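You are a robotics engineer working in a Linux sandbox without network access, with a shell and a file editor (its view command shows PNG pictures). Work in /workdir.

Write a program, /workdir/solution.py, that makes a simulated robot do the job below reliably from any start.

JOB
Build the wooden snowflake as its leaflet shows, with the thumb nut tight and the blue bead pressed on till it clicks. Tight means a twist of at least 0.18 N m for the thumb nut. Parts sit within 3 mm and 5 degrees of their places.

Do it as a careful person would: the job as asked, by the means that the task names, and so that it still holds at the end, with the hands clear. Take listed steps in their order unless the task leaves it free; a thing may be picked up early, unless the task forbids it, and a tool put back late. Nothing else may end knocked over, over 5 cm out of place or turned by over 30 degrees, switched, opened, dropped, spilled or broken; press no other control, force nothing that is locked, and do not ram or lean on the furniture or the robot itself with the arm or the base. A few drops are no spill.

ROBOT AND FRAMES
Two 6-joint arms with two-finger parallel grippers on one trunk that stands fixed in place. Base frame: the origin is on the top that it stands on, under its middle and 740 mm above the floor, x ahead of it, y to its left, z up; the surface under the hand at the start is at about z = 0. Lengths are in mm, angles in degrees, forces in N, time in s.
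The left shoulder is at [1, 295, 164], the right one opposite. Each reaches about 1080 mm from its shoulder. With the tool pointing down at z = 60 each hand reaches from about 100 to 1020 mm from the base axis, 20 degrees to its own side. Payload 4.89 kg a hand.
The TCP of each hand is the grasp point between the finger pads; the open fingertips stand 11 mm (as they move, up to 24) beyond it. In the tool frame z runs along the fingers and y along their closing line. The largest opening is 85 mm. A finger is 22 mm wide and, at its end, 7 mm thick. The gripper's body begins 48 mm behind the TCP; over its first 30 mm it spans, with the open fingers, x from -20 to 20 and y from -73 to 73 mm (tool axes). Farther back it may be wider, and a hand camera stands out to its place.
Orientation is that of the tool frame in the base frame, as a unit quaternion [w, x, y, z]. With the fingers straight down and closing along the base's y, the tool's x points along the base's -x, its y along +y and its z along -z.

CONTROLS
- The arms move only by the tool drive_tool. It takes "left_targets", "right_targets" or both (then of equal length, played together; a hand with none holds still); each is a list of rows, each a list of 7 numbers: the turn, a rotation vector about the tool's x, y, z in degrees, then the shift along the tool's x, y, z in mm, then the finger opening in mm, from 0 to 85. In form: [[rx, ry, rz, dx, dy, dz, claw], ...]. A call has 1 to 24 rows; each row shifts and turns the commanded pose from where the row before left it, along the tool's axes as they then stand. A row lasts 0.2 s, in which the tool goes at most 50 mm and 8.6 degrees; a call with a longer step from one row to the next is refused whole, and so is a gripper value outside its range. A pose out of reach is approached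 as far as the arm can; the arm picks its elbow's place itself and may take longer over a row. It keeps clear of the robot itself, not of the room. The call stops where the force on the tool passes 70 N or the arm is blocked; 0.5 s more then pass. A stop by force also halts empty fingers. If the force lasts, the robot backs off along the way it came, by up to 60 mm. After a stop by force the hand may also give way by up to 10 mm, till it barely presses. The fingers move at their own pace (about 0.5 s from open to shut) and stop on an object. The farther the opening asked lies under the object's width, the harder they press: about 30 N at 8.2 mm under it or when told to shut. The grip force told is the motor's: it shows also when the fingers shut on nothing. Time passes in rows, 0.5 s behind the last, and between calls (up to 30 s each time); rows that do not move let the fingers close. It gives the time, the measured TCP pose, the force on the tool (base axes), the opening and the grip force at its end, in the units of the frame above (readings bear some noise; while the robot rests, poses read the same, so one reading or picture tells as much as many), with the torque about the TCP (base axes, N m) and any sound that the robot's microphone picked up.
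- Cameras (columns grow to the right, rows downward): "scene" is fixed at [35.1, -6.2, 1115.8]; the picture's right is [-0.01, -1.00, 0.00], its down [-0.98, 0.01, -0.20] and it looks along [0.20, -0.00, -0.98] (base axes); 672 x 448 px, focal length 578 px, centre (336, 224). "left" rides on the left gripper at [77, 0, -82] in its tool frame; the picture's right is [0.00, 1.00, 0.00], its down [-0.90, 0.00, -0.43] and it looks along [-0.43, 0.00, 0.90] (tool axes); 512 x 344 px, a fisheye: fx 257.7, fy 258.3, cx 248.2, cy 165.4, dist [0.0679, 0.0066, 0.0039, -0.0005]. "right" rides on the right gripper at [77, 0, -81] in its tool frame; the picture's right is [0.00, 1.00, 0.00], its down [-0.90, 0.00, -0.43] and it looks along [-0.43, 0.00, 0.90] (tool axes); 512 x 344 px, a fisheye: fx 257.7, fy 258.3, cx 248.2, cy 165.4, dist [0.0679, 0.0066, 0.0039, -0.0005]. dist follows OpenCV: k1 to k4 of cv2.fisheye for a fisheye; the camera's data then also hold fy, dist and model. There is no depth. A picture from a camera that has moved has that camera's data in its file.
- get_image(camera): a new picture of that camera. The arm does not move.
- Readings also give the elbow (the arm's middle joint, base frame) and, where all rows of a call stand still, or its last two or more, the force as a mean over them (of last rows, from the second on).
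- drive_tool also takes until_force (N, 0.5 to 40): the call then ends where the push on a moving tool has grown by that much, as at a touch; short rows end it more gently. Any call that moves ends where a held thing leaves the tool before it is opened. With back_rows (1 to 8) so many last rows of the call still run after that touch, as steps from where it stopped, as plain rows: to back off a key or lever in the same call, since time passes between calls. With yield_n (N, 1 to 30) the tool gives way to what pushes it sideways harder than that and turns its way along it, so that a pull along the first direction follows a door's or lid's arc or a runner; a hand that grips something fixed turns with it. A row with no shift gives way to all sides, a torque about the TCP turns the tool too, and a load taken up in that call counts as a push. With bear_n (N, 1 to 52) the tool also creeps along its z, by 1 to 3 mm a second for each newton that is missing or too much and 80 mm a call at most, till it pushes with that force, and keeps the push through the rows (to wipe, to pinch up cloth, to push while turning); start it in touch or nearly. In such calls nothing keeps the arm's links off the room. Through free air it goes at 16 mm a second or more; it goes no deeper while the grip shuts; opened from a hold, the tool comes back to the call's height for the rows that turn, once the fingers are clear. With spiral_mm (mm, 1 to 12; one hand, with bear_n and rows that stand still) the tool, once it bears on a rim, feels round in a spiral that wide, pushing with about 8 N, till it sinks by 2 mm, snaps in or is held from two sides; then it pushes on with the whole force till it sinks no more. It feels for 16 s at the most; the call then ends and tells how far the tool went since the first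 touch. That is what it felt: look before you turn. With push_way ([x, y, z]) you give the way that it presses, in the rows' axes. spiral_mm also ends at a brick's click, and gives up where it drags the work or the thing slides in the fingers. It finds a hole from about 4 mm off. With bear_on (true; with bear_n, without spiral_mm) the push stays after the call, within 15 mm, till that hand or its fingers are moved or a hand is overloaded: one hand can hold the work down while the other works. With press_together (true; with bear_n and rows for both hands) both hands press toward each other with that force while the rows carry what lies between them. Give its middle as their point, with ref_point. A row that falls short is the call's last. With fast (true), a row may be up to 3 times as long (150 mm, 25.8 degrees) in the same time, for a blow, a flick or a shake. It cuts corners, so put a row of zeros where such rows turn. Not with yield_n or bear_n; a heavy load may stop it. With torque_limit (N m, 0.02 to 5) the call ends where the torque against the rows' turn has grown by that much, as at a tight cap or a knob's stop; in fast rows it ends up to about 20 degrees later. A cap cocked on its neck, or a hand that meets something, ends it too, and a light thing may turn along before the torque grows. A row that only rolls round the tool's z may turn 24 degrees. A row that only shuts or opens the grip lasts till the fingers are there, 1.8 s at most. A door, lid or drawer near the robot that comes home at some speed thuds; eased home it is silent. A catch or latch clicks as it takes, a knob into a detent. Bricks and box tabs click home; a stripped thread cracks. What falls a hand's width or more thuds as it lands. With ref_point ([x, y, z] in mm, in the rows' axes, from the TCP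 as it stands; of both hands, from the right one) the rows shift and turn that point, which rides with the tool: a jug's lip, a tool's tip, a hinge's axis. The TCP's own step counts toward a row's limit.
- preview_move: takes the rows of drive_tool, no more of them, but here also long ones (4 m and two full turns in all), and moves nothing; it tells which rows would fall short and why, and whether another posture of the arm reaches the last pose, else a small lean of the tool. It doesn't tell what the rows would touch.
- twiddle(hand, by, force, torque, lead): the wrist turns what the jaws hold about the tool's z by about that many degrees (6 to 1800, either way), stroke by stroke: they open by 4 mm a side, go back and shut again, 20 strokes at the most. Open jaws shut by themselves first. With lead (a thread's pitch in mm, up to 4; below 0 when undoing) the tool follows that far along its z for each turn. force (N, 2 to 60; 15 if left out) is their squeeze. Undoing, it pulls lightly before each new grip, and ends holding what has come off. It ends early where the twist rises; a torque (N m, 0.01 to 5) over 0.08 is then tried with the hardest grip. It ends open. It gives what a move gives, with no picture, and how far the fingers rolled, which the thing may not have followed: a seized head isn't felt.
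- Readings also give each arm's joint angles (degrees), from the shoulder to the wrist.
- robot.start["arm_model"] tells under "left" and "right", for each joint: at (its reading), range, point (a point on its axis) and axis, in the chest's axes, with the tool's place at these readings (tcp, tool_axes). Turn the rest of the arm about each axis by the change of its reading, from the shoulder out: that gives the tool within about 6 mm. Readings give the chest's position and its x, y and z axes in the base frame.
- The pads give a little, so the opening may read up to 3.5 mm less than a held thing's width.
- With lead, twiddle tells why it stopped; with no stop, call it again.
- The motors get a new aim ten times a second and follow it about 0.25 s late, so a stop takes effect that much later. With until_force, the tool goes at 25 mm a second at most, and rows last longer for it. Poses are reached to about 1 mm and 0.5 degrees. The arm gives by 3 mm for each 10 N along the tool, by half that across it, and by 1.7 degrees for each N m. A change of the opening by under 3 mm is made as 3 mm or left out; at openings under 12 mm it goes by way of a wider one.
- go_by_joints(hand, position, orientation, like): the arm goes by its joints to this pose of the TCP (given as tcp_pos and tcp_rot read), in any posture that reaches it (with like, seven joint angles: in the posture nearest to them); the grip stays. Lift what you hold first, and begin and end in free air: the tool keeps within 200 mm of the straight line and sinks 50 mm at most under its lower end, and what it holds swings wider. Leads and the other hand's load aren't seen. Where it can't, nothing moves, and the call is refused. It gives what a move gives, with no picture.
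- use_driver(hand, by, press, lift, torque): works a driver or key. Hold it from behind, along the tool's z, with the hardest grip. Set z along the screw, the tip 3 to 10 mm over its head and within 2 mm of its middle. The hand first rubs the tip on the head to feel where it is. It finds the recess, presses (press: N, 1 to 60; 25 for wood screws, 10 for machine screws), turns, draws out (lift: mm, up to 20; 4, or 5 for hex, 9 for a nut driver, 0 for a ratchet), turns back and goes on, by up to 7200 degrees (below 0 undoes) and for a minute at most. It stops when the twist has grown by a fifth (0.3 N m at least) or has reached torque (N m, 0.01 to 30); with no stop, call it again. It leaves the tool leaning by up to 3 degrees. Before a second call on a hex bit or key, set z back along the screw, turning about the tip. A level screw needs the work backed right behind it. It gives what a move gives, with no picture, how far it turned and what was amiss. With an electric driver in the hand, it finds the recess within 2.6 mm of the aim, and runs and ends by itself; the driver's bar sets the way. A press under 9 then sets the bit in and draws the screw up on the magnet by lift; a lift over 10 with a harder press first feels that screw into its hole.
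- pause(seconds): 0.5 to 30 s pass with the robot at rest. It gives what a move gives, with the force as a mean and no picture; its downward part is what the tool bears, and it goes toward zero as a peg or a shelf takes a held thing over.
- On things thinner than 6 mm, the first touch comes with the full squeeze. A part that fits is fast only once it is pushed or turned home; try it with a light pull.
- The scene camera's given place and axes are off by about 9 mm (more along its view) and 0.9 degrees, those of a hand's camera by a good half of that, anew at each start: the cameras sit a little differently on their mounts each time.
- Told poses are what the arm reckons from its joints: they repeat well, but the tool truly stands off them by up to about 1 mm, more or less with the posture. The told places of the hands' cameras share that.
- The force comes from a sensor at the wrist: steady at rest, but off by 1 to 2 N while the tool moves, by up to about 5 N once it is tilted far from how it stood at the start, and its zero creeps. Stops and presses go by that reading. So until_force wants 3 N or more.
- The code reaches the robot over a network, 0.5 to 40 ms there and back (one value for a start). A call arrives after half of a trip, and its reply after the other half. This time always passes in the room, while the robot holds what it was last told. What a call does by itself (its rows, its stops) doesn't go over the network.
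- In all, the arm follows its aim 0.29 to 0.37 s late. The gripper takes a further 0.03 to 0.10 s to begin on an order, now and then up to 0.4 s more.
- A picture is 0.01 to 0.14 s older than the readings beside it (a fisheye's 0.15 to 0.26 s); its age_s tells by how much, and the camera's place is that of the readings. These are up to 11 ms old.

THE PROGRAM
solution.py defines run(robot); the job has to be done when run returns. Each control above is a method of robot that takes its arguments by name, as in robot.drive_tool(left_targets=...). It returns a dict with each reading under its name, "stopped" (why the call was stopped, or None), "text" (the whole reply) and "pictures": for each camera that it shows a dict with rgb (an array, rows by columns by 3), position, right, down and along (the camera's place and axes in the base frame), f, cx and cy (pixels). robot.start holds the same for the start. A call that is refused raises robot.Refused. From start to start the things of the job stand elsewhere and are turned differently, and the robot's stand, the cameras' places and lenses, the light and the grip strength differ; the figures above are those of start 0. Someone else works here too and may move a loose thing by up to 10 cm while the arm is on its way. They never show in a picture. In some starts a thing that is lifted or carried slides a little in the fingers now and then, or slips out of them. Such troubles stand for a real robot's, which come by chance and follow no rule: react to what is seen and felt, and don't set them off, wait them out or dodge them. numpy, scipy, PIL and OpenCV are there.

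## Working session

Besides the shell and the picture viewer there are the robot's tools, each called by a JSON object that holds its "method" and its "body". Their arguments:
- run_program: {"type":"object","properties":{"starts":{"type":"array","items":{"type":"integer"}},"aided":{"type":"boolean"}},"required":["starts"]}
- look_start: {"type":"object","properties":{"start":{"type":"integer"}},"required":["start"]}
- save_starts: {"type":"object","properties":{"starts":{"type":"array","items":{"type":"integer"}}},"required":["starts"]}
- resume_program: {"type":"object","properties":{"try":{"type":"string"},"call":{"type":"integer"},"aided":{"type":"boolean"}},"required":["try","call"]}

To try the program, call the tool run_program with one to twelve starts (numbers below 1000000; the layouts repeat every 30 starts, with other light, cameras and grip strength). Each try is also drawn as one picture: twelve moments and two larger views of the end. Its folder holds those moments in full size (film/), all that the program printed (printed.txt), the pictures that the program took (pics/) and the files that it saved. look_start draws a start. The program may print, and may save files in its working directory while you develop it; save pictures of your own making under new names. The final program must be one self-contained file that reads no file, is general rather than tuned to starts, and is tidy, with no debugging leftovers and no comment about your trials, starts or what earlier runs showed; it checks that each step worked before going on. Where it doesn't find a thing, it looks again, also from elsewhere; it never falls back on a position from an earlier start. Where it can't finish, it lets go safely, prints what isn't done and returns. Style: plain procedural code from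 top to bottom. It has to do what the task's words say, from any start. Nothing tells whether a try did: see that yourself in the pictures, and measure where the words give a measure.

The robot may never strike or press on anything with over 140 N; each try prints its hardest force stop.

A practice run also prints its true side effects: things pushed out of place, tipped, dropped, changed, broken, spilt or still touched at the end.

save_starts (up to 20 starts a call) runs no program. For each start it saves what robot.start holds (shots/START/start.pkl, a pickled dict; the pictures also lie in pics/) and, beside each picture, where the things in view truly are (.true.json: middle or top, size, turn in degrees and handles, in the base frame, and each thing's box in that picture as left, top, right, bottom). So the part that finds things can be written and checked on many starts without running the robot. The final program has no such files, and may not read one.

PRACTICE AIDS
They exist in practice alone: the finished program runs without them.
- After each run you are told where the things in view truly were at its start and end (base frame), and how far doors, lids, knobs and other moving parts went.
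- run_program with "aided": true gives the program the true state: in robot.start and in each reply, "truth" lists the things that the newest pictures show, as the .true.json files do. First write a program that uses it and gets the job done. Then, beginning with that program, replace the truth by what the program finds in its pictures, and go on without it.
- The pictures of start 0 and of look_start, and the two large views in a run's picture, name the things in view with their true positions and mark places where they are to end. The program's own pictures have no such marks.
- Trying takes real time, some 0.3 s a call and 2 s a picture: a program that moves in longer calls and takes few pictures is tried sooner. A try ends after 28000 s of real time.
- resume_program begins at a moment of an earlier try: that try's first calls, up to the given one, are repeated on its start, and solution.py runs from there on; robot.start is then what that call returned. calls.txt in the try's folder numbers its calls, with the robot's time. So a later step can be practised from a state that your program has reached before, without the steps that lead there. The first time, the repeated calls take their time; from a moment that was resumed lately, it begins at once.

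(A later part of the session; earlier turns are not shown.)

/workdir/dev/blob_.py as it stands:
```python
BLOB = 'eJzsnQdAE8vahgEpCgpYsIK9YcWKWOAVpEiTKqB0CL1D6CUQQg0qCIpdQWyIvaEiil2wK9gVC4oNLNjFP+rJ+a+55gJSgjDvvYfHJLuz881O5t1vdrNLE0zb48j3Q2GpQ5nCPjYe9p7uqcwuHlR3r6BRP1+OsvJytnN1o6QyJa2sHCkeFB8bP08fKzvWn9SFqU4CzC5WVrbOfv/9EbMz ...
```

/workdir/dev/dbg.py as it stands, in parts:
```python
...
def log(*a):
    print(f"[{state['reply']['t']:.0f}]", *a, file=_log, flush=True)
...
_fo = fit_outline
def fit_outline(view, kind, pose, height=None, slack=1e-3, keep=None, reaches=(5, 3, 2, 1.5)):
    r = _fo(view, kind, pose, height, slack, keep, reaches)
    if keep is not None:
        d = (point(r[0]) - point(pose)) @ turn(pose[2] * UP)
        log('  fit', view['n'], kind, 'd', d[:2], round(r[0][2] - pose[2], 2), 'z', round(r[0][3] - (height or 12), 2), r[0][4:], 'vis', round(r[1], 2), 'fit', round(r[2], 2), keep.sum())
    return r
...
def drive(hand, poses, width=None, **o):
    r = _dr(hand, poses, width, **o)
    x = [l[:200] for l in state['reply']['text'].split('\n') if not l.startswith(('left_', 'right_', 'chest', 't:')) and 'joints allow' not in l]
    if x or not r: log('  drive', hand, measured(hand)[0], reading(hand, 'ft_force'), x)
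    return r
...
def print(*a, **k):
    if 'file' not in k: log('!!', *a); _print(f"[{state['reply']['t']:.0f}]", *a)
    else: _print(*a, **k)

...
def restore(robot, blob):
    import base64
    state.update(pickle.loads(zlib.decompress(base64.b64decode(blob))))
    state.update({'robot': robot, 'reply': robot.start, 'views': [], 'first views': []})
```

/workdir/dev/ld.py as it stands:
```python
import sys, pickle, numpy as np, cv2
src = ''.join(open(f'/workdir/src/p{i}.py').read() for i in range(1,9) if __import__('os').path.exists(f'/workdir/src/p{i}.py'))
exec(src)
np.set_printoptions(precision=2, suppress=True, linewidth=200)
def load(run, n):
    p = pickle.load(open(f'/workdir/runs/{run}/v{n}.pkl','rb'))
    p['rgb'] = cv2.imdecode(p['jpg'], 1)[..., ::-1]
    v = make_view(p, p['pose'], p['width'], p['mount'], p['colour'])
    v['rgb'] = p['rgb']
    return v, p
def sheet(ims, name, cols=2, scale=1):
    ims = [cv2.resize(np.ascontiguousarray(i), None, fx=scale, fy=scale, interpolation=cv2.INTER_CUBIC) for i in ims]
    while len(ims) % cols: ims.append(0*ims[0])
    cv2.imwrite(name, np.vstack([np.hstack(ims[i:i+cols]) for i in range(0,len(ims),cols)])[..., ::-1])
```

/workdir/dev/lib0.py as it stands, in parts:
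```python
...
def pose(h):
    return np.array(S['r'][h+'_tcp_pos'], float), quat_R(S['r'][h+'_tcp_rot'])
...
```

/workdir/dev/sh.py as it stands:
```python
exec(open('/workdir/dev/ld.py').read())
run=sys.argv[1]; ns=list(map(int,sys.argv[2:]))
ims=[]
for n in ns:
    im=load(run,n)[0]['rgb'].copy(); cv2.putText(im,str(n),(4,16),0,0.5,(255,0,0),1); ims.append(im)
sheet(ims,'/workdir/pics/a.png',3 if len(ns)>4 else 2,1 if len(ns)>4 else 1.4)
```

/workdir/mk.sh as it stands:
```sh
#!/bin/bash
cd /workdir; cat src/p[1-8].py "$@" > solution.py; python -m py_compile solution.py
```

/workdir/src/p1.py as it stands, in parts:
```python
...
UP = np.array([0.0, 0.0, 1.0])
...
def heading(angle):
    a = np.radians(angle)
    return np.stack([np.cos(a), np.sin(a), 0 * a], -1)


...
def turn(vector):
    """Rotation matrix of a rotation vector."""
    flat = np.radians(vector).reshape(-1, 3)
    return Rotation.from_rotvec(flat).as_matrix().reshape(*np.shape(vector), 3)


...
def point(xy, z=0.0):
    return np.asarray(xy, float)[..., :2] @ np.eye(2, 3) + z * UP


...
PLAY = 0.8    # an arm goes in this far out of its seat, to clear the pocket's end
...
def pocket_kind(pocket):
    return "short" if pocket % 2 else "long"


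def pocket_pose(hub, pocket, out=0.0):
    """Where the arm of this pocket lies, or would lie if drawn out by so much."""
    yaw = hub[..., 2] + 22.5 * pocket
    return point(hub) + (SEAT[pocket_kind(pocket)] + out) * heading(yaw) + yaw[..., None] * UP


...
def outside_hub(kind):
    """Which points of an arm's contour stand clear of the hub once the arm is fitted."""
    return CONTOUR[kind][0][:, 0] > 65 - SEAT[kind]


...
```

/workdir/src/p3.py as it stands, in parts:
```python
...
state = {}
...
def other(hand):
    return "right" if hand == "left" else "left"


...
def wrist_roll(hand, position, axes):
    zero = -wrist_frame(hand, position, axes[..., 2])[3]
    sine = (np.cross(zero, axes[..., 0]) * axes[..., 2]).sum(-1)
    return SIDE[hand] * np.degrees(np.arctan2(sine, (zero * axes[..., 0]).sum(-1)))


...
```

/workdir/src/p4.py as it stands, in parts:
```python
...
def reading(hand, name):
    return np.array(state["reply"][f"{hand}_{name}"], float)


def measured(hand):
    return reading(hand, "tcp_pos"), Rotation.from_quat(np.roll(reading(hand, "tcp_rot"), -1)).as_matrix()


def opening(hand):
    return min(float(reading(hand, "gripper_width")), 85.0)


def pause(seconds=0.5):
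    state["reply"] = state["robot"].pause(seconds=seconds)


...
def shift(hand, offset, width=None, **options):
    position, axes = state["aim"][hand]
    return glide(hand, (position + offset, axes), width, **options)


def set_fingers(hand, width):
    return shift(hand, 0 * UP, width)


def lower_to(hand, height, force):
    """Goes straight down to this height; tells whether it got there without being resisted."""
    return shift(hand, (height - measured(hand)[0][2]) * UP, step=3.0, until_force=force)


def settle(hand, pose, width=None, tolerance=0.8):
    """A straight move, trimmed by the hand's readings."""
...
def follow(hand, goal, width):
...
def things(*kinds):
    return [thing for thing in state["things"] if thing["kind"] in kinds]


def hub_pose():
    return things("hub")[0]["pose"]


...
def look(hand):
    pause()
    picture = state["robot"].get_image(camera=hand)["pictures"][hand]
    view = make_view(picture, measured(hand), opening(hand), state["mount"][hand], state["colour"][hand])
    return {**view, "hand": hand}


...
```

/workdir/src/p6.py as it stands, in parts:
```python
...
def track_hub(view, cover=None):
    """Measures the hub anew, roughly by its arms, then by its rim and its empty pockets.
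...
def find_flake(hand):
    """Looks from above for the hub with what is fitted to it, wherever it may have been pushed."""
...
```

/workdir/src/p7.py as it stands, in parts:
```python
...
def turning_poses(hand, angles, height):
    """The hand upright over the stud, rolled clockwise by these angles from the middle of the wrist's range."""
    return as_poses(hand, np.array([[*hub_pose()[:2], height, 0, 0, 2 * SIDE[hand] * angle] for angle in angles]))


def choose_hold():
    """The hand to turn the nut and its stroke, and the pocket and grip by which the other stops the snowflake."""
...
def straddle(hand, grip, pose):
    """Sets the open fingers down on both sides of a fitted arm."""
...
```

```bash
cd /workdir; cut -c1-220 runs/016_start5/log.txt; ls runs/016_start5 | tr '\n' ' '
```

```text
[750] left [-150.  150.] 10 220 [[ 0.87 -0.   -0.5 ]
 [-0.   -1.    0.  ]
 [-0.5   0.   -0.87]]
[753]   fit 1 flake d [-0.15 -0.49] 0.29 z -0.0 [0. 0.] vis 0.94 fit 0.91 736
[753]   fit 1 hub d [-0.11  0.54] 0.18 z 0.0 [-0.  0.] vis 1.0 fit 1.0 80
[753] hub 1 [377.09 126.98   6.29]
[753] obs 1 right [450. 107. 263.] seen  list bh
[765]   fit 2 flake d [-1.39 -1.53] 0.07 z 0.0 [-0. -0.] vis 0.71 fit 0.83 736
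[765]   fit 2 hub d [-0.06  0.48] -0.13 z 0.0 [-0. -0.] vis 0.91 fit 1.0 80
[765] hub 2 [375.75 125.78   6.36]
[776] grip 27.3 [375.9 125.5  58.4] [-1.2  0.7  0.4] [-0.13 -0.15  0.01]
[780]   turn 75.3 27.3 [375.9 125.5  58.2] [-1.5  0.5  0.4] [-0.08 -0.24  0.03] [0.1 1.2 0.6]
[783]   turn -0.1 27.3 [376.  125.5  58. ] [-1.6  0.8  0.9] [-0.14 -0.18  0.03] [0.  1.  0.6]
[786]   turn -74.9 27.3 [376.  125.3  57.8] [-1.3  0.  -0.1] [-0.01 -0.22  0.04] [0.  1.  0.5]
[788]   turn -150.0 27.3 [375.5 125.2  57.9] [-0.9  1.   0.1] [-0.16 -0.11  0.04] [-0.2  1.3  0.7]
[796] grip 27.9 [375.8 125.7  58.3] [-1.4  1.1  0.7] [-0.13 -0.2   0.  ]
[800]   turn 75.2 27.9 [375.9 125.8  58.1] [-1.3  0.4  0.4] [-0.1  -0.22  0.04] [-0.2  1.2  0.5]
[804]   turn 0.3 27.9 [375.9 125.6  58.1] [-1.6  0.4  0.1] [-0.08 -0.19  0.03] [-0.1  1.   0.4]
[807]   turn -74.8 27.9 [375.9 125.6  58.4] [-1.5  0.2  0. ] [-0.1  -0.23  0.03] [-0.2  1.2  0.5]
[809]   turn -150.1 27.9 [376.  125.6  58.9] [-1.4  0.6  0.4] [-0.1  -0.21  0.02] [-0.3  0.8  0.7]
[819] grip 26.8 [376.  125.7  58.5] [-1.8 -0.1  0.5] [-0.02 -0.26 -0.01]
[822]   turn 74.9 26.0 [376.2 125.8  58.1] [-1.2  0.6  0.4] [-0.15 -0.23  0.03] [-0.2  0.7  0.5]
[825]   turn -0.1 26.0 [376.2 125.5  58. ] [-1.   0.5  0.2] [-0.13 -0.16  0.03] [-0.3  0.6  0.3]
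[828]   turn -74.7 26.0 [375.9 125.3  57.9] [-0.2  0.6 -0.1] [-0.12 -0.03  0.04] [-0.2  0.9  0.4]
[831]   turn -149.8 26.0 [376.2 125.8  58. ] [-1.4  0.5 -0.1] [-0.1  -0.23  0.04] [-0.2  0.9  0.8]
[838] grip 27.5 [376.1 125.9  58.2] [-1.7  0.1  0.7] [-0.06 -0.2   0.  ]
[842]   turn 75.2 27.5 [376.4 125.9  58. ] [-1.3  0.2  0.9] [-0.1  -0.13  0.04] [-0.4  1.   0.4]
[845]   turn -0.0 27.5 [376.5 125.7  58. ] [-0.5  0.4  0.1] [-0.21 -0.15  0.03] [-0.1  1.   0.4]
[848]   turn -75.1 27.5 [376.3 125.8  58. ] [-1.9  0.3  0.2] [-0.06 -0.27  0.04] [-0.2  1.2  0.8]
[852]   turn -149.9 27.5 [376.3 125.8  57.8] [-1.5  0.1  0.6] [-0.03 -0.23  0.01] [-0.1  0.9  0.6]
[860] grip 27.5 [375.9 125.7  58.4] [-1.9  1.   0.8] [-0.18 -0.24  0.  ]
[864]   turn 75.1 27.5 [375.7 125.4  58.2] [-1.8  0.3  0.5] [-0.11 -0.2   0.03] [-0.4  1.   0.1]
[867]   turn 0.3 27.5 [375.7 125.8  58.2] [-1.6  0.1  0.3] [-0.14 -0.2   0.03] [-0.3  0.9  0.7]
[870]   turn -74.8 27.5 [375.7 125.8  58.3] [-2.   0.4  0.3] [-0.06 -0.26 -0.01] [-0.3  0.7  0.5]
[874]   turn -150.0 27.5 [375.7 125.6  58.7] [-1.6  0.3 -0.1] [-0.04 -0.25  0.04] [-0.5  0.9  0.7]
[883] grip 26.0 [375.6 125.7  58.3] [-1.8  0.4  0.1] [-0.09 -0.28  0.  ]
[887]   turn 75.1 26.0 [376.2 125.7  58. ] [-1.5  0.4  0.4] [-0.1  -0.24  0.03] [-0.2  1.   0.5]
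[890]   turn 0.0 26.0 [376.  125.4  58.3] [-1.5  0.1 -0.1] [-0.15 -0.1   0.04] [0.  1.2 0.5]
[894]   turn -74.7 26.0 [375.9 125.4  58.2] [-1.5  0.8  0.4] [-0.14 -0.2   0.  ] [0.  0.8 0.3]
[896]   turn -149.9 26.0 [375.8 125.5  58.5] [-1.4  0.3  0.3] [-0.04 -0.25  0.02] [-0.2  1.   0.6]
[905] grip 27.5 [375.8 125.7  58.2] [-2.3  0.6  0.7] [-0.12 -0.29  0.04]
[909]   turn 75.2 27.5 [376.3 125.7  58. ] [-1.3 -0.4  0.2] [-0.01 -0.24  0.05] [-0.5  1.2  0.3]
[912]   turn 0.2 27.5 [376.3 125.5  58.1] [-1.4  1.2  0. ] [-0.29 -0.23  0.04] [-0.5  1.2  0.5]
[914]   turn -75.0 27.5 [376.2 125.4  58. ] [-0.7 -0.3  0.2] [ 0.01 -0.12  0.03] [-0.2  1.   0.4]
[918]   turn -149.8 27.5 [376.  125.5  58. ] [-1.3  0.3  0. ] [-0.06 -0.21  0.01] [-0.4  0.9  0.3]
[927] grip 27.5 [376.1 125.9  58.6] [-1.6  0.1  0.7] [-0.06 -0.24  0.01]
[931]   drive left [376.4 125.9  58.5] [-1.8  0.4  0.7] ['stopped in row 10 (left hand): the torque grew by the amount asked; the commanded pose is now the measured one']
[931]   turn 77.6 26.0 [376.4 125.9  58.5] [-1.8  0.4  0.7] [-0.08 -0.24 -0.05] [-0.2  1.   0.3]
[933] end 77.8 [-0.08 -0.25 -0.03]
[935]   step 76.0 26.0 [-1.4 -0.2  0.2] [-0.03 -0.24  0.11] [-0.3  1.2  0.5]
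[936]   step 74.3 26.0 [-1.6  0.  -0.2] [-0.07 -0.29  0.14] [-0.7  0.8  0.3]
[938]   step 72.3 26.0 [-1.6  0.1  0. ] [-0.09 -0.27  0.19] [-0.6  1.4  0.6]
[939]   step 70.1 26.0 [-1.3  0.3  0.2] [-0.12 -0.24  0.18] [-0.9  1.6  0.1]
[941]   step 68.5 26.0 [-1.   0.   0.1] [-0.09 -0.22  0.2 ] [-1.2  1.6  0.2]
[942]   step 66.3 26.0 [-0.7  0.  -0.1] [-0.14 -0.23  0.22] [-1.   2.1  0.3]
[944]   step 64.5 26.0 [-1.  -0.1 -0.2] [-0.15 -0.24  0.26] [-1.   2.4  0.3]
[946]   step 62.4 26.0 [-0.5 -1.7 -0.1] [-0.14 -0.32  0.33] [-1.   2.8  0.3]
calls.txt film film.png log.txt pics printed.txt s00773.3.pkz s00933.3.pkz s00947.5.pkz solution.py v1.pkl v10.pkl v11.pkl v12.pkl v13.pkl v2.pkl v3.pkl v4.pkl v5.pkl v6.pkl v7.pkl v8.pkl v9.pkl 
```

```bash
cd /workdir && cat > dev/t4.py <<'EOF'
exec(open('/workdir/dev/ld.py').read())
run=sys.argv[1]
for n in map(int,sys.argv[2:]):
    v,p=load(run,n)
    state.update(things=p['things'],filled=p['filled'],astray=False)
    try: track_hub(v)
    except Setback: print('fail')
    out=[]
    for k in range(16):
        kind=pocket_kind(k); pose=pocket_pose(hub_pose(),k)
        full,vis,fit=fit_outline(v,kind,pose,keep=outside_hub(kind),reaches=(9,7,4,3,2,1.5))
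        out.append('%5.1f'%((point(full)-point(pose))@heading(pose[2])) if vis>0.6 and fit>0.7 else '    .')
    print(n,hub_pose(),''.join(out))
EOF
python dev/t4.py 016_start5 1 2 3 4 5 6 7 8 9 10 11 12 13; python dev/sh.py 016_start5 2 3 4 10 11 13
```

```text
1 [377.09 126.98   6.29]   0.9  1.4 -0.4  0.1 -0.1  1.0  0.6  1.2  0.2  0.2  0.7  1.1  0.8  1.0  1.2  1.3
2 [375.75 125.78   6.36]     .    .    .  0.4  0.1  1.3    .    .  0.5  0.4  0.8  1.5    .    .  1.6  1.6
3 [374.96 125.43   6.31]   1.3  1.9    .    .    .  1.4    .    .  0.8  0.2  0.7  1.3    .    .    .  1.7
4 [375.13 125.61   5.45]   1.1  1.7  0.0    .    .  1.2    .    .    .  0.3  0.8  1.3    .    .    .  1.6
5 [375.47 125.35   4.95]   1.3  1.9  0.2    .    .  1.4    .    .    .  0.2  0.7  1.2    .    .    .  1.8
6 [375.79 125.6    4.69]   1.9  2.3    .    .    .  0.9    .    .    .  0.2 -0.2  0.8    .    .    .  2.2
7 [375.84 125.63   4.59]   2.2  2.6  1.0    .    .  0.8    .    .    .  0.0 -0.1  0.8    .    .    .  2.3
8 [375.16 125.35   4.32]   3.2  3.2  1.3    .    . -0.3    .    .    .  0.2 -0.2  1.1    .    .    .  2.8
9 [375.2  125.29   4.25]   3.6  3.5  1.6    .    . -0.2    .    .    .  0.2 -0.1  1.1    .    .    .  3.1
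10 [375.5  125.43   4.21]   4.0  3.8  1.9    .    . -0.0    .    .    .  0.5  0.1  1.3    .    .    .  3.4
11 [375.44 125.3    4.91]     .    .  2.1    .    .    .  0.1  0.2 -0.1  0.4    .  1.1  1.3    .    .  3.6
12 [375.85 125.23   4.26]     .  4.2    .    .    .  0.0  0.1  0.5    .    .    .  0.9    .  1.6    .    .
fail
13 [375.75 125.78   6.36]     .    .    .    .    .    .    .    .    .    . -0.2    .    .    .    .    .
```

View /workdir/pics/a.png

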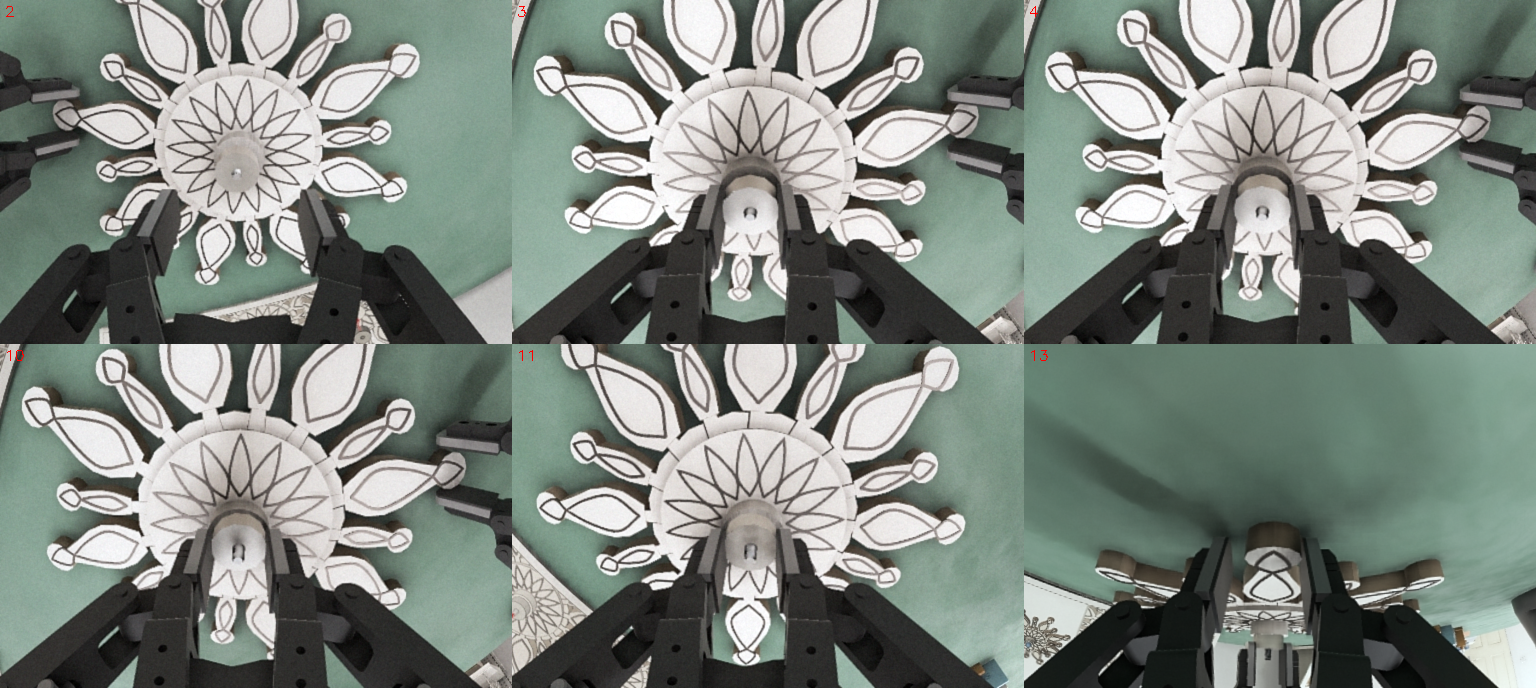

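```bash
cd /workdir && cat > dev/x3.py <<'EOF'

def radii(view):
    out=[]
    try: track_hub(view)
    except Setback: log('fail')
    for k in range(16):
        kind=pocket_kind(k); pose=pocket_pose(hub_pose(),k)
        full,vis,fit=_fo(view,kind,pose,keep=outside_hub(kind),reaches=(9,7,4,3,2,1.5))
        out.append('%5.1f'%((point(full)-point(pose))@heading(pose[2])) if vis>0.6 and fit>0.7 else '    .')
    log('RAD',hub_pose(),''.join(out))
def run(robot):
    restore(robot, BLOB)
    hand, stroke, pocket, grip = choose_hold()
    def show(tag): log('  '+tag, wrist_roll(hand, *measured(hand)).round(1), opening(hand), measured(hand)[0], reading(hand, 'ft_force'), reading(hand, 'moment')[2], reading(other(hand), 'ft_force'))
    find_flake(other(hand))
    straddle(other(hand), grip, pocket_pose(hub_pose(), pocket, PLAY))
    angle = np.clip(0, *stroke)
    p, a = turning_poses(hand, [angle], 100)
    follow(hand, (p[0], a[0]), 60); radii(look(hand))
    z = 61.0
    p, a = turning_poses(hand, [stroke[0]], 85)
    follow(hand, (p[0], a[0]), 39)
    settle(hand, (p[0], a[0]), tolerance=0.6)
    lower_to(hand, z, 7)
    centre = hub_pose().copy()
    def roll(angles, **o):
        axes = turning_poses(hand, angles, z)[1]
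        return drive(hand, [(state["aim"][hand][0], x) for x in axes], **o)
    for k in range(9):
        set_fingers(hand, 18); show('grip')
        radii(look(hand)); things('hub')[0]['pose'][:2] = centre[:2]
        shift(hand, -2 * UP); show('press')
        angles = np.linspace(*stroke, 25)[1:]
        for part in np.array_split(angles, 2):
            ok = roll(part, torque_limit=0.1); show('turn')
            if not ok: break
            if part[0] < 0: shift(hand, -UP); show('press')
        if not ok: break
        z = max(z - np.ptp(stroke) / 360, 56.5)
        set_fingers(hand, 39)
        shift(hand, (z - measured(hand)[0][2]) * UP)
        roll(np.linspace(stroke[1], stroke[0], 16)[1:])
    pause(); radii(look(hand))
    show('end')
    for k in range(25):
        p, a = state["aim"][hand]
        drive(hand, [(p, a @ turn(3 * UP))] * 4); show('step')
        if abs(reading(hand, 'moment')[2]) > 0.35: break
    radii(look(hand))
    for k in range(10):
        p, a = state["aim"][hand]
        drive(hand, [(p, a @ turn(-3 * UP))] * 4); show('back')
    for k in range(40):
        p, a = state["aim"][hand]
        drive(hand, [(p, a @ turn(3 * UP))] * 4); show('again')
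    radii(look(hand))
EOF
./mk.sh dev/dbg.py dev/blob_.py dev/x3.py
```

```text
(no output)
```

{"method": "resume_program", "body": {"try": "runs/015_start5", "call": 532}}

```text
start 5: the program ran to its end; ended at 990 s after 153 calls; force stops 0; side effects: flake long is still touched; flake nut is still touched; picture: runs/017_start5/film.png
truly, at the start (base frame, mm): snowflake hub middle [409.0, 119.0, 25.0], turned -83.0 degrees; long snowflake arm middle [222.0, -51.0, 6.0], turned 62.0 degrees; short snowflake arm middle [336.0, -14.0, 6.0], turned -156.0 degrees; long snowflake arm middle [250.0, 234.0, 6.0], turned -173.0 degrees; short snowflake arm middle [485.0, -35.0, 6.0], turned 24.0 degrees; long snowflake arm middle [193.0, 324.0, 6.0], turned -31.0 degrees; short snowflake arm middle [374.0, -284.0, 6.0], turned -120.0 degrees; long snowflake arm middle [298.0, 448.0, 6.0], turned -12.0 degrees; short snowflake arm middle [275.0, -284.0, 6.0], turned -42.0 degrees; long snowflake arm middle [333.0, 310.0, 6.0], turned 166.0 degrees; long snowflake arm middle [155.0, 70.0, 6.0], turned 176.0 degrees; short snowflake arm middle [322.0, -386.0, 6.0], turned 164.0 degrees; long snowflake arm middle [488.0, 353.0, 6.0], turned -174.0 degrees; short snowflake arm middle [603.0, -406.0, 6.0], turned 125.0 degrees; long snowflake arm middle [543.0, 438.0, 6.0], turned 8.0 degrees; short snowflake arm middle [474.0, -115.0, 6.0], turned -107.0 degrees
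truly, at the end (base frame, mm): snowflake hub middle [380.0, 120.0, 25.0], turned -89.0 degrees; long snowflake arm middle [311.0, 186.0, 6.0], turned 137.0 degrees; short snowflake arm middle [350.0, 45.0, 6.0], turned -110.0 degrees; long snowflake arm middle [444.0, 189.0, 6.0], turned 48.0 degrees; short snowflake arm middle [455.0, 154.0, 6.0], turned 26.0 degrees; long snowflake arm middle [383.0, 27.0, 6.0], turned -87.0 degrees; short snowflake arm middle [303.0, 87.0, 6.0], turned -157.0 degrees; long snowflake arm middle [448.0, 56.0, 6.0], turned -42.0 degrees; short snowflake arm middle [456.0, 92.0, 6.0], turned -18.0 degrees; long snowflake arm middle [377.0, 215.0, 6.0], turned 93.0 degrees; short snowflake arm middle [346.0, 196.0, 6.0], turned 115.0 degrees; long snowflake arm middle [283.0, 119.0, 6.0], turned -179.0 degrees; short snowflake arm middle [300.0, 152.0, 6.0], turned 159.0 degrees; long snowflake arm middle [473.0, 123.0, 6.0], turned 3.0 degrees; short snowflake arm middle [409.0, 197.0, 6.0], turned 71.0 degrees; long snowflake arm middle [316.0, 52.0, 6.0], turned -132.0 degrees
```

```bash
cd /workdir; grep -v " fit \| hub " runs/017_start5/log.txt | cut -c1-200
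```

```text
[753] obs 1 right [450. 107. 263.] seen  list bh
[765] RAD [375.68 125.55   6.36]     .    .    .  0.3  0.1  1.1    .    .  0.4  0.3  0.7  1.4    .    .    .  1.5
[777]   grip 150.0 27.3 [375.7 125.8  61.2] [-2.   0.2 -0.7] 0.02 [0.  1.1 0.7]
[778] RAD [375.12 125.49   6.32]   1.1  1.6 -0.1    .    .  1.2    .    .    .  0.2  0.6  1.3    .    .    .  1.5
[780]   press 150.0 27.3 [375.8 125.7  61.2] [-3.   0.8  5.2] 0.03 [-0.1  1.3  0.7]
[783]   turn 0.2 27.3 [376.2 125.7  60.7] [-2.7  1.   6. ] 0.03 [0.1 1.3 0.7]
[784]   press 0.1 27.3 [376.2 125.7  60.7] [-2.8  1.1  5.9] 0.03 [0.  1.5 0.7]
[787]   turn -150.0 27.3 [375.6 125.7  60.2] [-3.1  1.5  6. ] 0.03 [0.  1.3 0.7]
[794]   grip 150.0 27.9 [375.4 125.9  58.1] [-1.9  0.   0.7] 0.01 [-0.1  1.3  0.4]
[795] RAD [375.04 125.37   6.24]   1.3  1.7 -0.0    .    .  0.9    .    .    . -0.1  0.4  1.1    .    .    .  1.7
[796]   press 150.0 27.9 [375.5 125.9  58.1] [-3.3  0.7  6.2] 0.0 [0.  1.  0.5]
[800]   turn 0.2 27.9 [375.9 125.7  57.6] [-1.1 -1.4  4.5] 0.03 [0.1 1.2 0.6]
[801]   press 0.0 27.9 [375.8 125.7  57.6] [-0.9 -1.3  4.7] 0.03 [0.  1.1 0.6]
[804]   turn -149.7 27.9 [375.5 125.5  57.3] [-2.3  1.1  6.2] 0.04 [0.1 1.4 0.5]
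[812]   grip 150.1 26.8 [375.4 125.6  57.1] [-1.1  0.2  0.5] -0.01 [0.1 0.9 0.7]
[813] RAD [375.02 125.57   6.25]   1.4  2.0  0.3    .    .  1.2    .    .    . -0.0  0.3  1.2    .    .    .  1.9
[814]   press 150.1 26.0 [375.5 125.6  57. ] [-2.3  0.9  5.8] 0.01 [0.1 1.3 0.8]
[817]   turn 0.2 26.0 [375.9 125.8  56.5] [-3.1  0.6  2.6] 0.04 [0.1 1.1 0.4]
[818]   press 0.1 26.0 [375.9 125.7  56.5] [-3.2  0.8  5.2] 0.03 [-0.1  1.   0.6]
[821]   turn -149.8 26.0 [376.  125.7  56.1] [-1.4 -1.1  5.3] 0.04 [0.  0.9 0.8]
[828]   grip 150.1 27.5 [375.8 125.9  56.3] [-1.3  0.6  0.8] 0.01 [0.5 0.8 0.3]
[829] RAD [375.38 125.6    6.  ]   1.0  1.8  0.1    .    .  1.3    .    .    .  0.2  0.2  1.1    .    .    .  1.4
[830]   press 150.0 27.5 [375.8 125.9  56.3] [-2.3  1.2  6. ] 0.02 [0.2 0.7 0.7]
[834]   turn 0.0 27.5 [375.7 125.7  55.9] [-1.9  0.3  3.7] 0.02 [0.1 0.8 0.4]
[834]   press -0.2 27.5 [375.7 125.7  55.8] [-2.6  0.8  6.3] 0.03 [0.1 1.  0.6]
[838]   turn -150.0 27.5 [375.5 126.   55.4] [-2.4  1.3  6. ] 0.03 [0.  0.9 0.3]
[845]   grip 150.1 27.5 [375.5 126.   55.8] [-1.9  0.3  1. ] 0.01 [-0.4  1.1  0.4]
[846] RAD [375.   125.71   5.55]   0.8  2.1  0.3    .    .  0.8    .    .    . -0.0 -0.2  0.6    .    .    .  1.7
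[847]   press 150.0 27.5 [375.6 126.   55.7] [-3.   0.9  6.1] 0.01 [0.2 0.9 0.6]
[850]   turn 0.0 27.5 [375.9 125.6  55.3] [-2.5  0.7  3. ] 0.04 [0.  0.9 0.4]
[851]   press 0.0 27.5 [375.9 125.6  55.3] [-2.6  0.7  5.7] 0.04 [-0.1  0.9  0.6]
[854]   turn -149.9 27.5 [375.6 125.8  54.8] [-3.1  1.7  6.3] 0.02 [0.  0.8 0.4]
[862]   grip 149.9 26.0 [375.5 125.9  55. ] [-1.2  0.8  0.2] 0.01 [0.  1.  0.6]
[863] RAD [374.81 125.44   5.25]   0.3  2.0  0.4    .    .  0.8    .    .    .  0.0 -0.1  0.2    .    .    .  1.2
[864]   press 149.9 26.0 [375.5 125.9  55. ] [-2.5  1.6  5.8] 0.0 [0.  0.9 0.7]
[868]   turn 0.3 26.0 [376.2 125.5  54.5] [-2.8  1.4  4.7] 0.04 [-0.2  0.7  0.5]
[869]   press 0.1 26.0 [376.3 125.5  54.4] [0.  1.1 7.3] 0.01 [-0.2  0.9  0.6]
[872]   turn -149.7 26.0 [376.1 125.7  54. ] [0.1 1.  4.8] 0.04 [0.2 0.7 0.5]
[879]   grip 150.1 27.5 [375.8 125.8  54.1] [-1.8 -0.1  0.1] 0.02 [-0.2  0.9  0.5]
[880] RAD [375.49 125.4    4.69]  -0.1  1.9    .    .    .  0.9    .    .    .  0.4 -0.0  0.3    .    .    .  0.7
[881]   press 150.1 27.5 [375.8 125.8  54.1] [-2.5  0.6  5.4] 0.02 [-0.2  0.9  0.5]
[884]   turn 0.0 27.5 [375.6 125.4  53.7] [-1.7 -0.1  3.1] 0.02 [-0.1  1.1  0.5]
[885]   press -0.2 27.5 [375.6 125.5  53.6] [-0.8 -1.6  5.4] 0.04 [0.  1.  0.6]
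[888]   turn -149.9 27.5 [375.3 125.5  53. ] [-3.3  0.9  6.6] 0.03 [0.2 1.  0.2]
[896]   grip 150.2 27.5 [374.9 125.6  55. ] [-2.  -0.1  0.7] 0.0 [0.  0.9 0.4]
[897] RAD [374.51 125.28   4.65]   0.3  2.4  0.7    .    .  0.5    .    .    .  0.2  0.3 -0.1    .    .    .  1.0
[898]   press 150.2 27.5 [374.9 125.6  55. ] [-3.   0.9  5.9] -0.01 [0.3 1.  0.8]
[900]   drive left [375.7 125.4  54. ] [-2.3  0.5  0.3] ['stopped in row 8 (left hand): the torque grew by the amount asked; the commanded pose is now the measured one']
[900]   turn 76.8 26.0 [375.7 125.4  54. ] [-2.3  0.5  0.3] -0.17 [1.  0.2 0.1]
[903] RAD [374.79 125.23   7.17]     .    .  0.8    .    .  0.7  0.4  0.7  0.2  0.2    . -0.2    . -0.2    .    .
[903]   end 77.7 26.0 [375.8 125.4  54. ] [-2.5  0.5  0.2] -0.16 [1.2 0.3 0.4]
[904]   step 75.1 26.0 [375.9 125.4  54. ] [-1.5  0.5  0.2] 0.05 [0.2 0.6 0.4]
[906]   step 72.1 26.0 [375.9 125.4  54. ] [-1.3  0.4  0.3] 0.1 [-0.2  1.   0.4]
[907]   step 69.5 26.0 [376.  125.3  54. ] [-1.3  0.1  0.4] 0.2 [-0.4  1.7  0.3]
[909]   step 66.5 26.0 [376.2 125.2  54. ] [-1.2 -0.6  0.3] 0.24 [-1.   1.7  0.2]
[910]   step 63.6 26.0 [376.4 125.1  54. ] [-0.5 -1.2 -0.6] 0.31 [-1.2  2.2  0.4]
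[912]   step 60.6 26.0 [376.3 125.4  54. ] [ 0.3 -2.5  0.5] 0.36 [-1.1  2.5  0.6]
[913] RAD [375.09 125.03   4.54]     .  2.6    .    .    .  0.8  0.7  1.1    .    .    . -0.2 -0.3 -0.3    .    .
[915]   back 62.8 26.0 [376.2 125.6  53.9] [-1.5 -0.1  1.2] -0.06 [0.1 0.8 0.3]
[916]   back 65.7 26.0 [376.2 125.6  53.9] [-1.6 -0.3  0.3] -0.05 [0.  1.  0.4]
[918]   back 68.5 26.0 [375.9 125.9  54. ] [-3.1  2.3  0.5] -0.31 [ 1.7 -0.8  0.6]
[919]   back 71.3 26.0 [375.8 126.   54. ] [-2.5  1.7 -0.2] -0.23 [ 1.  -0.5  0.3]
[921]   back 74.6 26.0 [375.7 126.1  54. ] [-2.3  0.2  0.3] -0.19 [0.8 0.1 0.6]
[922]   back 77.4 26.0 [376.  125.7  54. ] [-1.9  0.8 -0.4] -0.15 [0.1 0.  0.5]
[924]   back 80.7 26.0 [375.8 125.8  54. ] [-1.7  0.8  0.2] -0.12 [ 0.6 -0.3  0.3]
[925]   back 83.6 26.0 [375.8 125.9  54. ] [-2.2  1.2  0.8] -0.09 [0.3 0.1 0.6]
[927]   back 86.5 26.0 [375.7 125.9  54. ] [-1.6  0.4  0.3] -0.06 [0.1 0.6 0.5]
[928]   back 89.5 26.0 [375.7 126.   54. ] [-2.   0.2  0.6] -0.04 [0.3 0.5 0.4]
[930]   again 87.0 26.0 [375.7 126.   54. ] [-1.6  0.6  0.3] 0.03 [-0.1  1.1  0.3]
[931]   again 84.1 26.0 [375.7 126.   54. ] [-1.4  0.2  0.3] 0.05 [-0.3  1.1  0.4]
[933]   again 81.2 26.0 [375.7 126.   54. ] [-1.8  0.4  0.1] 0.07 [0.2 0.9 0.3]
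[934]   again 78.1 26.0 [375.8 125.9  54. ] [-1.4  0.3 -0.2] 0.11 [0.  1.1 0.3]
[936]   again 75.3 26.0 [375.9 125.9  54. ] [-1.1 -0.1  0.3] 0.12 [-0.2  1.5  0.5]
[937]   again 72.3 26.0 [375.9 125.8  54. ] [-1.1  0.  -0.3] 0.19 [-0.6  1.8  0.5]
[939]   again 69.2 26.0 [376.  125.7  54. ] [-1.1  0.   0.3] 0.22 [-0.7  2.   0.3]
[940]   again 66.5 26.0 [376.2 125.6  54. ] [-0.8 -0.6 -0.4] 0.24 [-0.8  2.4  0.5]
[942]   again 63.4 26.0 [376.4 125.4  54. ] [-0.7 -0.1  0.8] 0.31 [-1.6  2.3  0.5]
[943]   again 60.4 26.0 [376.6 125.3  53.9] [-0.6 -1.   0.4] 0.35 [-1.4  2.8  0.2]
[945]   again 57.4 26.0 [376.6 125.5  54. ] [ 0.7 -2.6  0. ] 0.39 [-1.6  3.   0.1]
[946]   again 54.9 26.0 [376.7 125.1  53.9] [ 0.6 -2.2  0.6] 0.45 [-2.3  3.4  0.1]
[948]   again 51.8 26.0 [376.7 125.4  54. ] [ 0.4 -2.6  0.2] 0.5 [-2.5  3.7  0.6]
[949]   again 48.7 26.4 [376.5 125.3  53.9] [ 0.6 -3.   0.4] 0.58 [-2.6  4.   0.6]
[951]   again 45.9 26.8 [376.4 125.2  54. ] [ 2.1 -1.8  0.1] 0.56 [-3.   3.7  0.7]
[952]   again 42.7 27.3 [376.5 125.4  53.9] [ 0.7 -3.2 -0.1] 0.48 [-2.2  3.9  0.7]
[954]   again 40.0 27.3 [376.7 125.1  53.9] [ 1.1 -2.9  0. ] 0.44 [-1.7  3.7  0.6]
[955]   again 36.9 27.5 [376.3 125.5  53.8] [ 0.3 -1.8  0.7] 0.4 [-1.2  3.6  0.2]
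[957]   again 33.8 27.9 [376.5 125.2  53.8] [-1.  -1.   0.5] 0.34 [-1.4  3.2  0.6]
[958]   again 30.6 27.9 [376.2 125.6  53.8] [-0.1 -2.8 -0.3] 0.31 [-1.3  3.   0.6]
[960]   again 27.5 27.9 [376.3 125.3  53.7] [-1.5 -0.8  0.3] 0.24 [-0.9  2.6  0.5]
[961]   again 24.2 27.9 [376.5 125.1  53.7] [-1.8  0.   0.7] 0.2 [-1.   2.1  0.6]
[963]   again 21.4 27.5 [376.1 125.5  53.7] [-1.  -0.1  0.5] 0.13 [-0.5  1.9  0.6]
[964]   again 18.1 27.5 [376.2 125.4  53.7] [-1.3 -0.4  0.3] 0.1 [-0.6  1.5  0.6]
[966]   again 15.1 27.3 [376.2 125.4  53.7] [-1.4  0.4  0.1] 0.07 [-0.4  1.6  0.5]
[967]   again 12.0 26.8 [376.2 125.4  53.7] [-1.3  0.6  0.9] 0.0 [0.1 1.  0.8]
[969]   again 9.3 26.0 [376.2 125.4  53.7] [-1.7  0.5  0.8] 0.08 [-0.1  1.1  0.2]
[970]   again 6.4 26.0 [376.3 125.3  53.8] [-1.7 -0.2  1.1] 0.16 [-0.6  1.7  0.7]
[972]   again 3.7 26.0 [376.3 125.3  53.8] [ 0.1 -2.2  1.2] 0.42 [-1.5  3.6  0.7]
[974]   again 0.8 26.4 [376.5 125.   53.8] [-0.4 -3.1  0.4] 0.53 [-1.6  4.2  0.6]
[975]   again -2.2 26.8 [376.3 125.1  53.8] [ 0.5 -2.9  0.1] 0.47 [-1.7  4.   0.4]
[976]   again -5.2 27.3 [376.4 124.9  53.8] [ 0.3 -3.1  0.4] 0.45 [-1.5  4.   0.7]
[978]   again -8.0 27.5 [375.8 125.4  53.8] [-0.2 -2.1  0.6] 0.4 [-1.3  3.4  0.4]
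[980]   again -11.5 27.5 [376.  125.1  53.8] [ 0.1 -1.6  0.1] 0.35 [-1.2  3.4  0.9]
[981]   again -14.7 27.9 [375.8 125.5  53.8] [-0.9 -1.1  0.2] 0.3 [-0.9  2.7  0.9]
[982]   again -17.6 27.9 [376.1 125.3  53.8] [-1.4 -0.8  0.7] 0.28 [-1.4  2.4  0.7]
[984]   again -20.8 27.9 [376.3 125.2  53.8] [-0.6 -0.4  0.4] 0.24 [-1.2  2.1  0.5]
[986]   again -23.7 27.9 [376.  125.9  53.7] [ 0.  -0.4  0.2] 0.2 [-1.1  1.7  0.7]
[987]   again -26.7 27.5 [376.1 126.   53.9] [-0.3  0.6  0.6] 0.16 [-1.3  1.   0.9]
[988]   again -29.8 27.5 [375.8 125.5  53.9] [-1.6  0.6  0.5] 0.1 [-0.7  1.2  0.9]
[990] fail
[990] RAD [375.09 125.03   4.54]     .    .    .    .    .    .    . -1.4 -0.9  0.6  1.0    .    .    .    .    .
```

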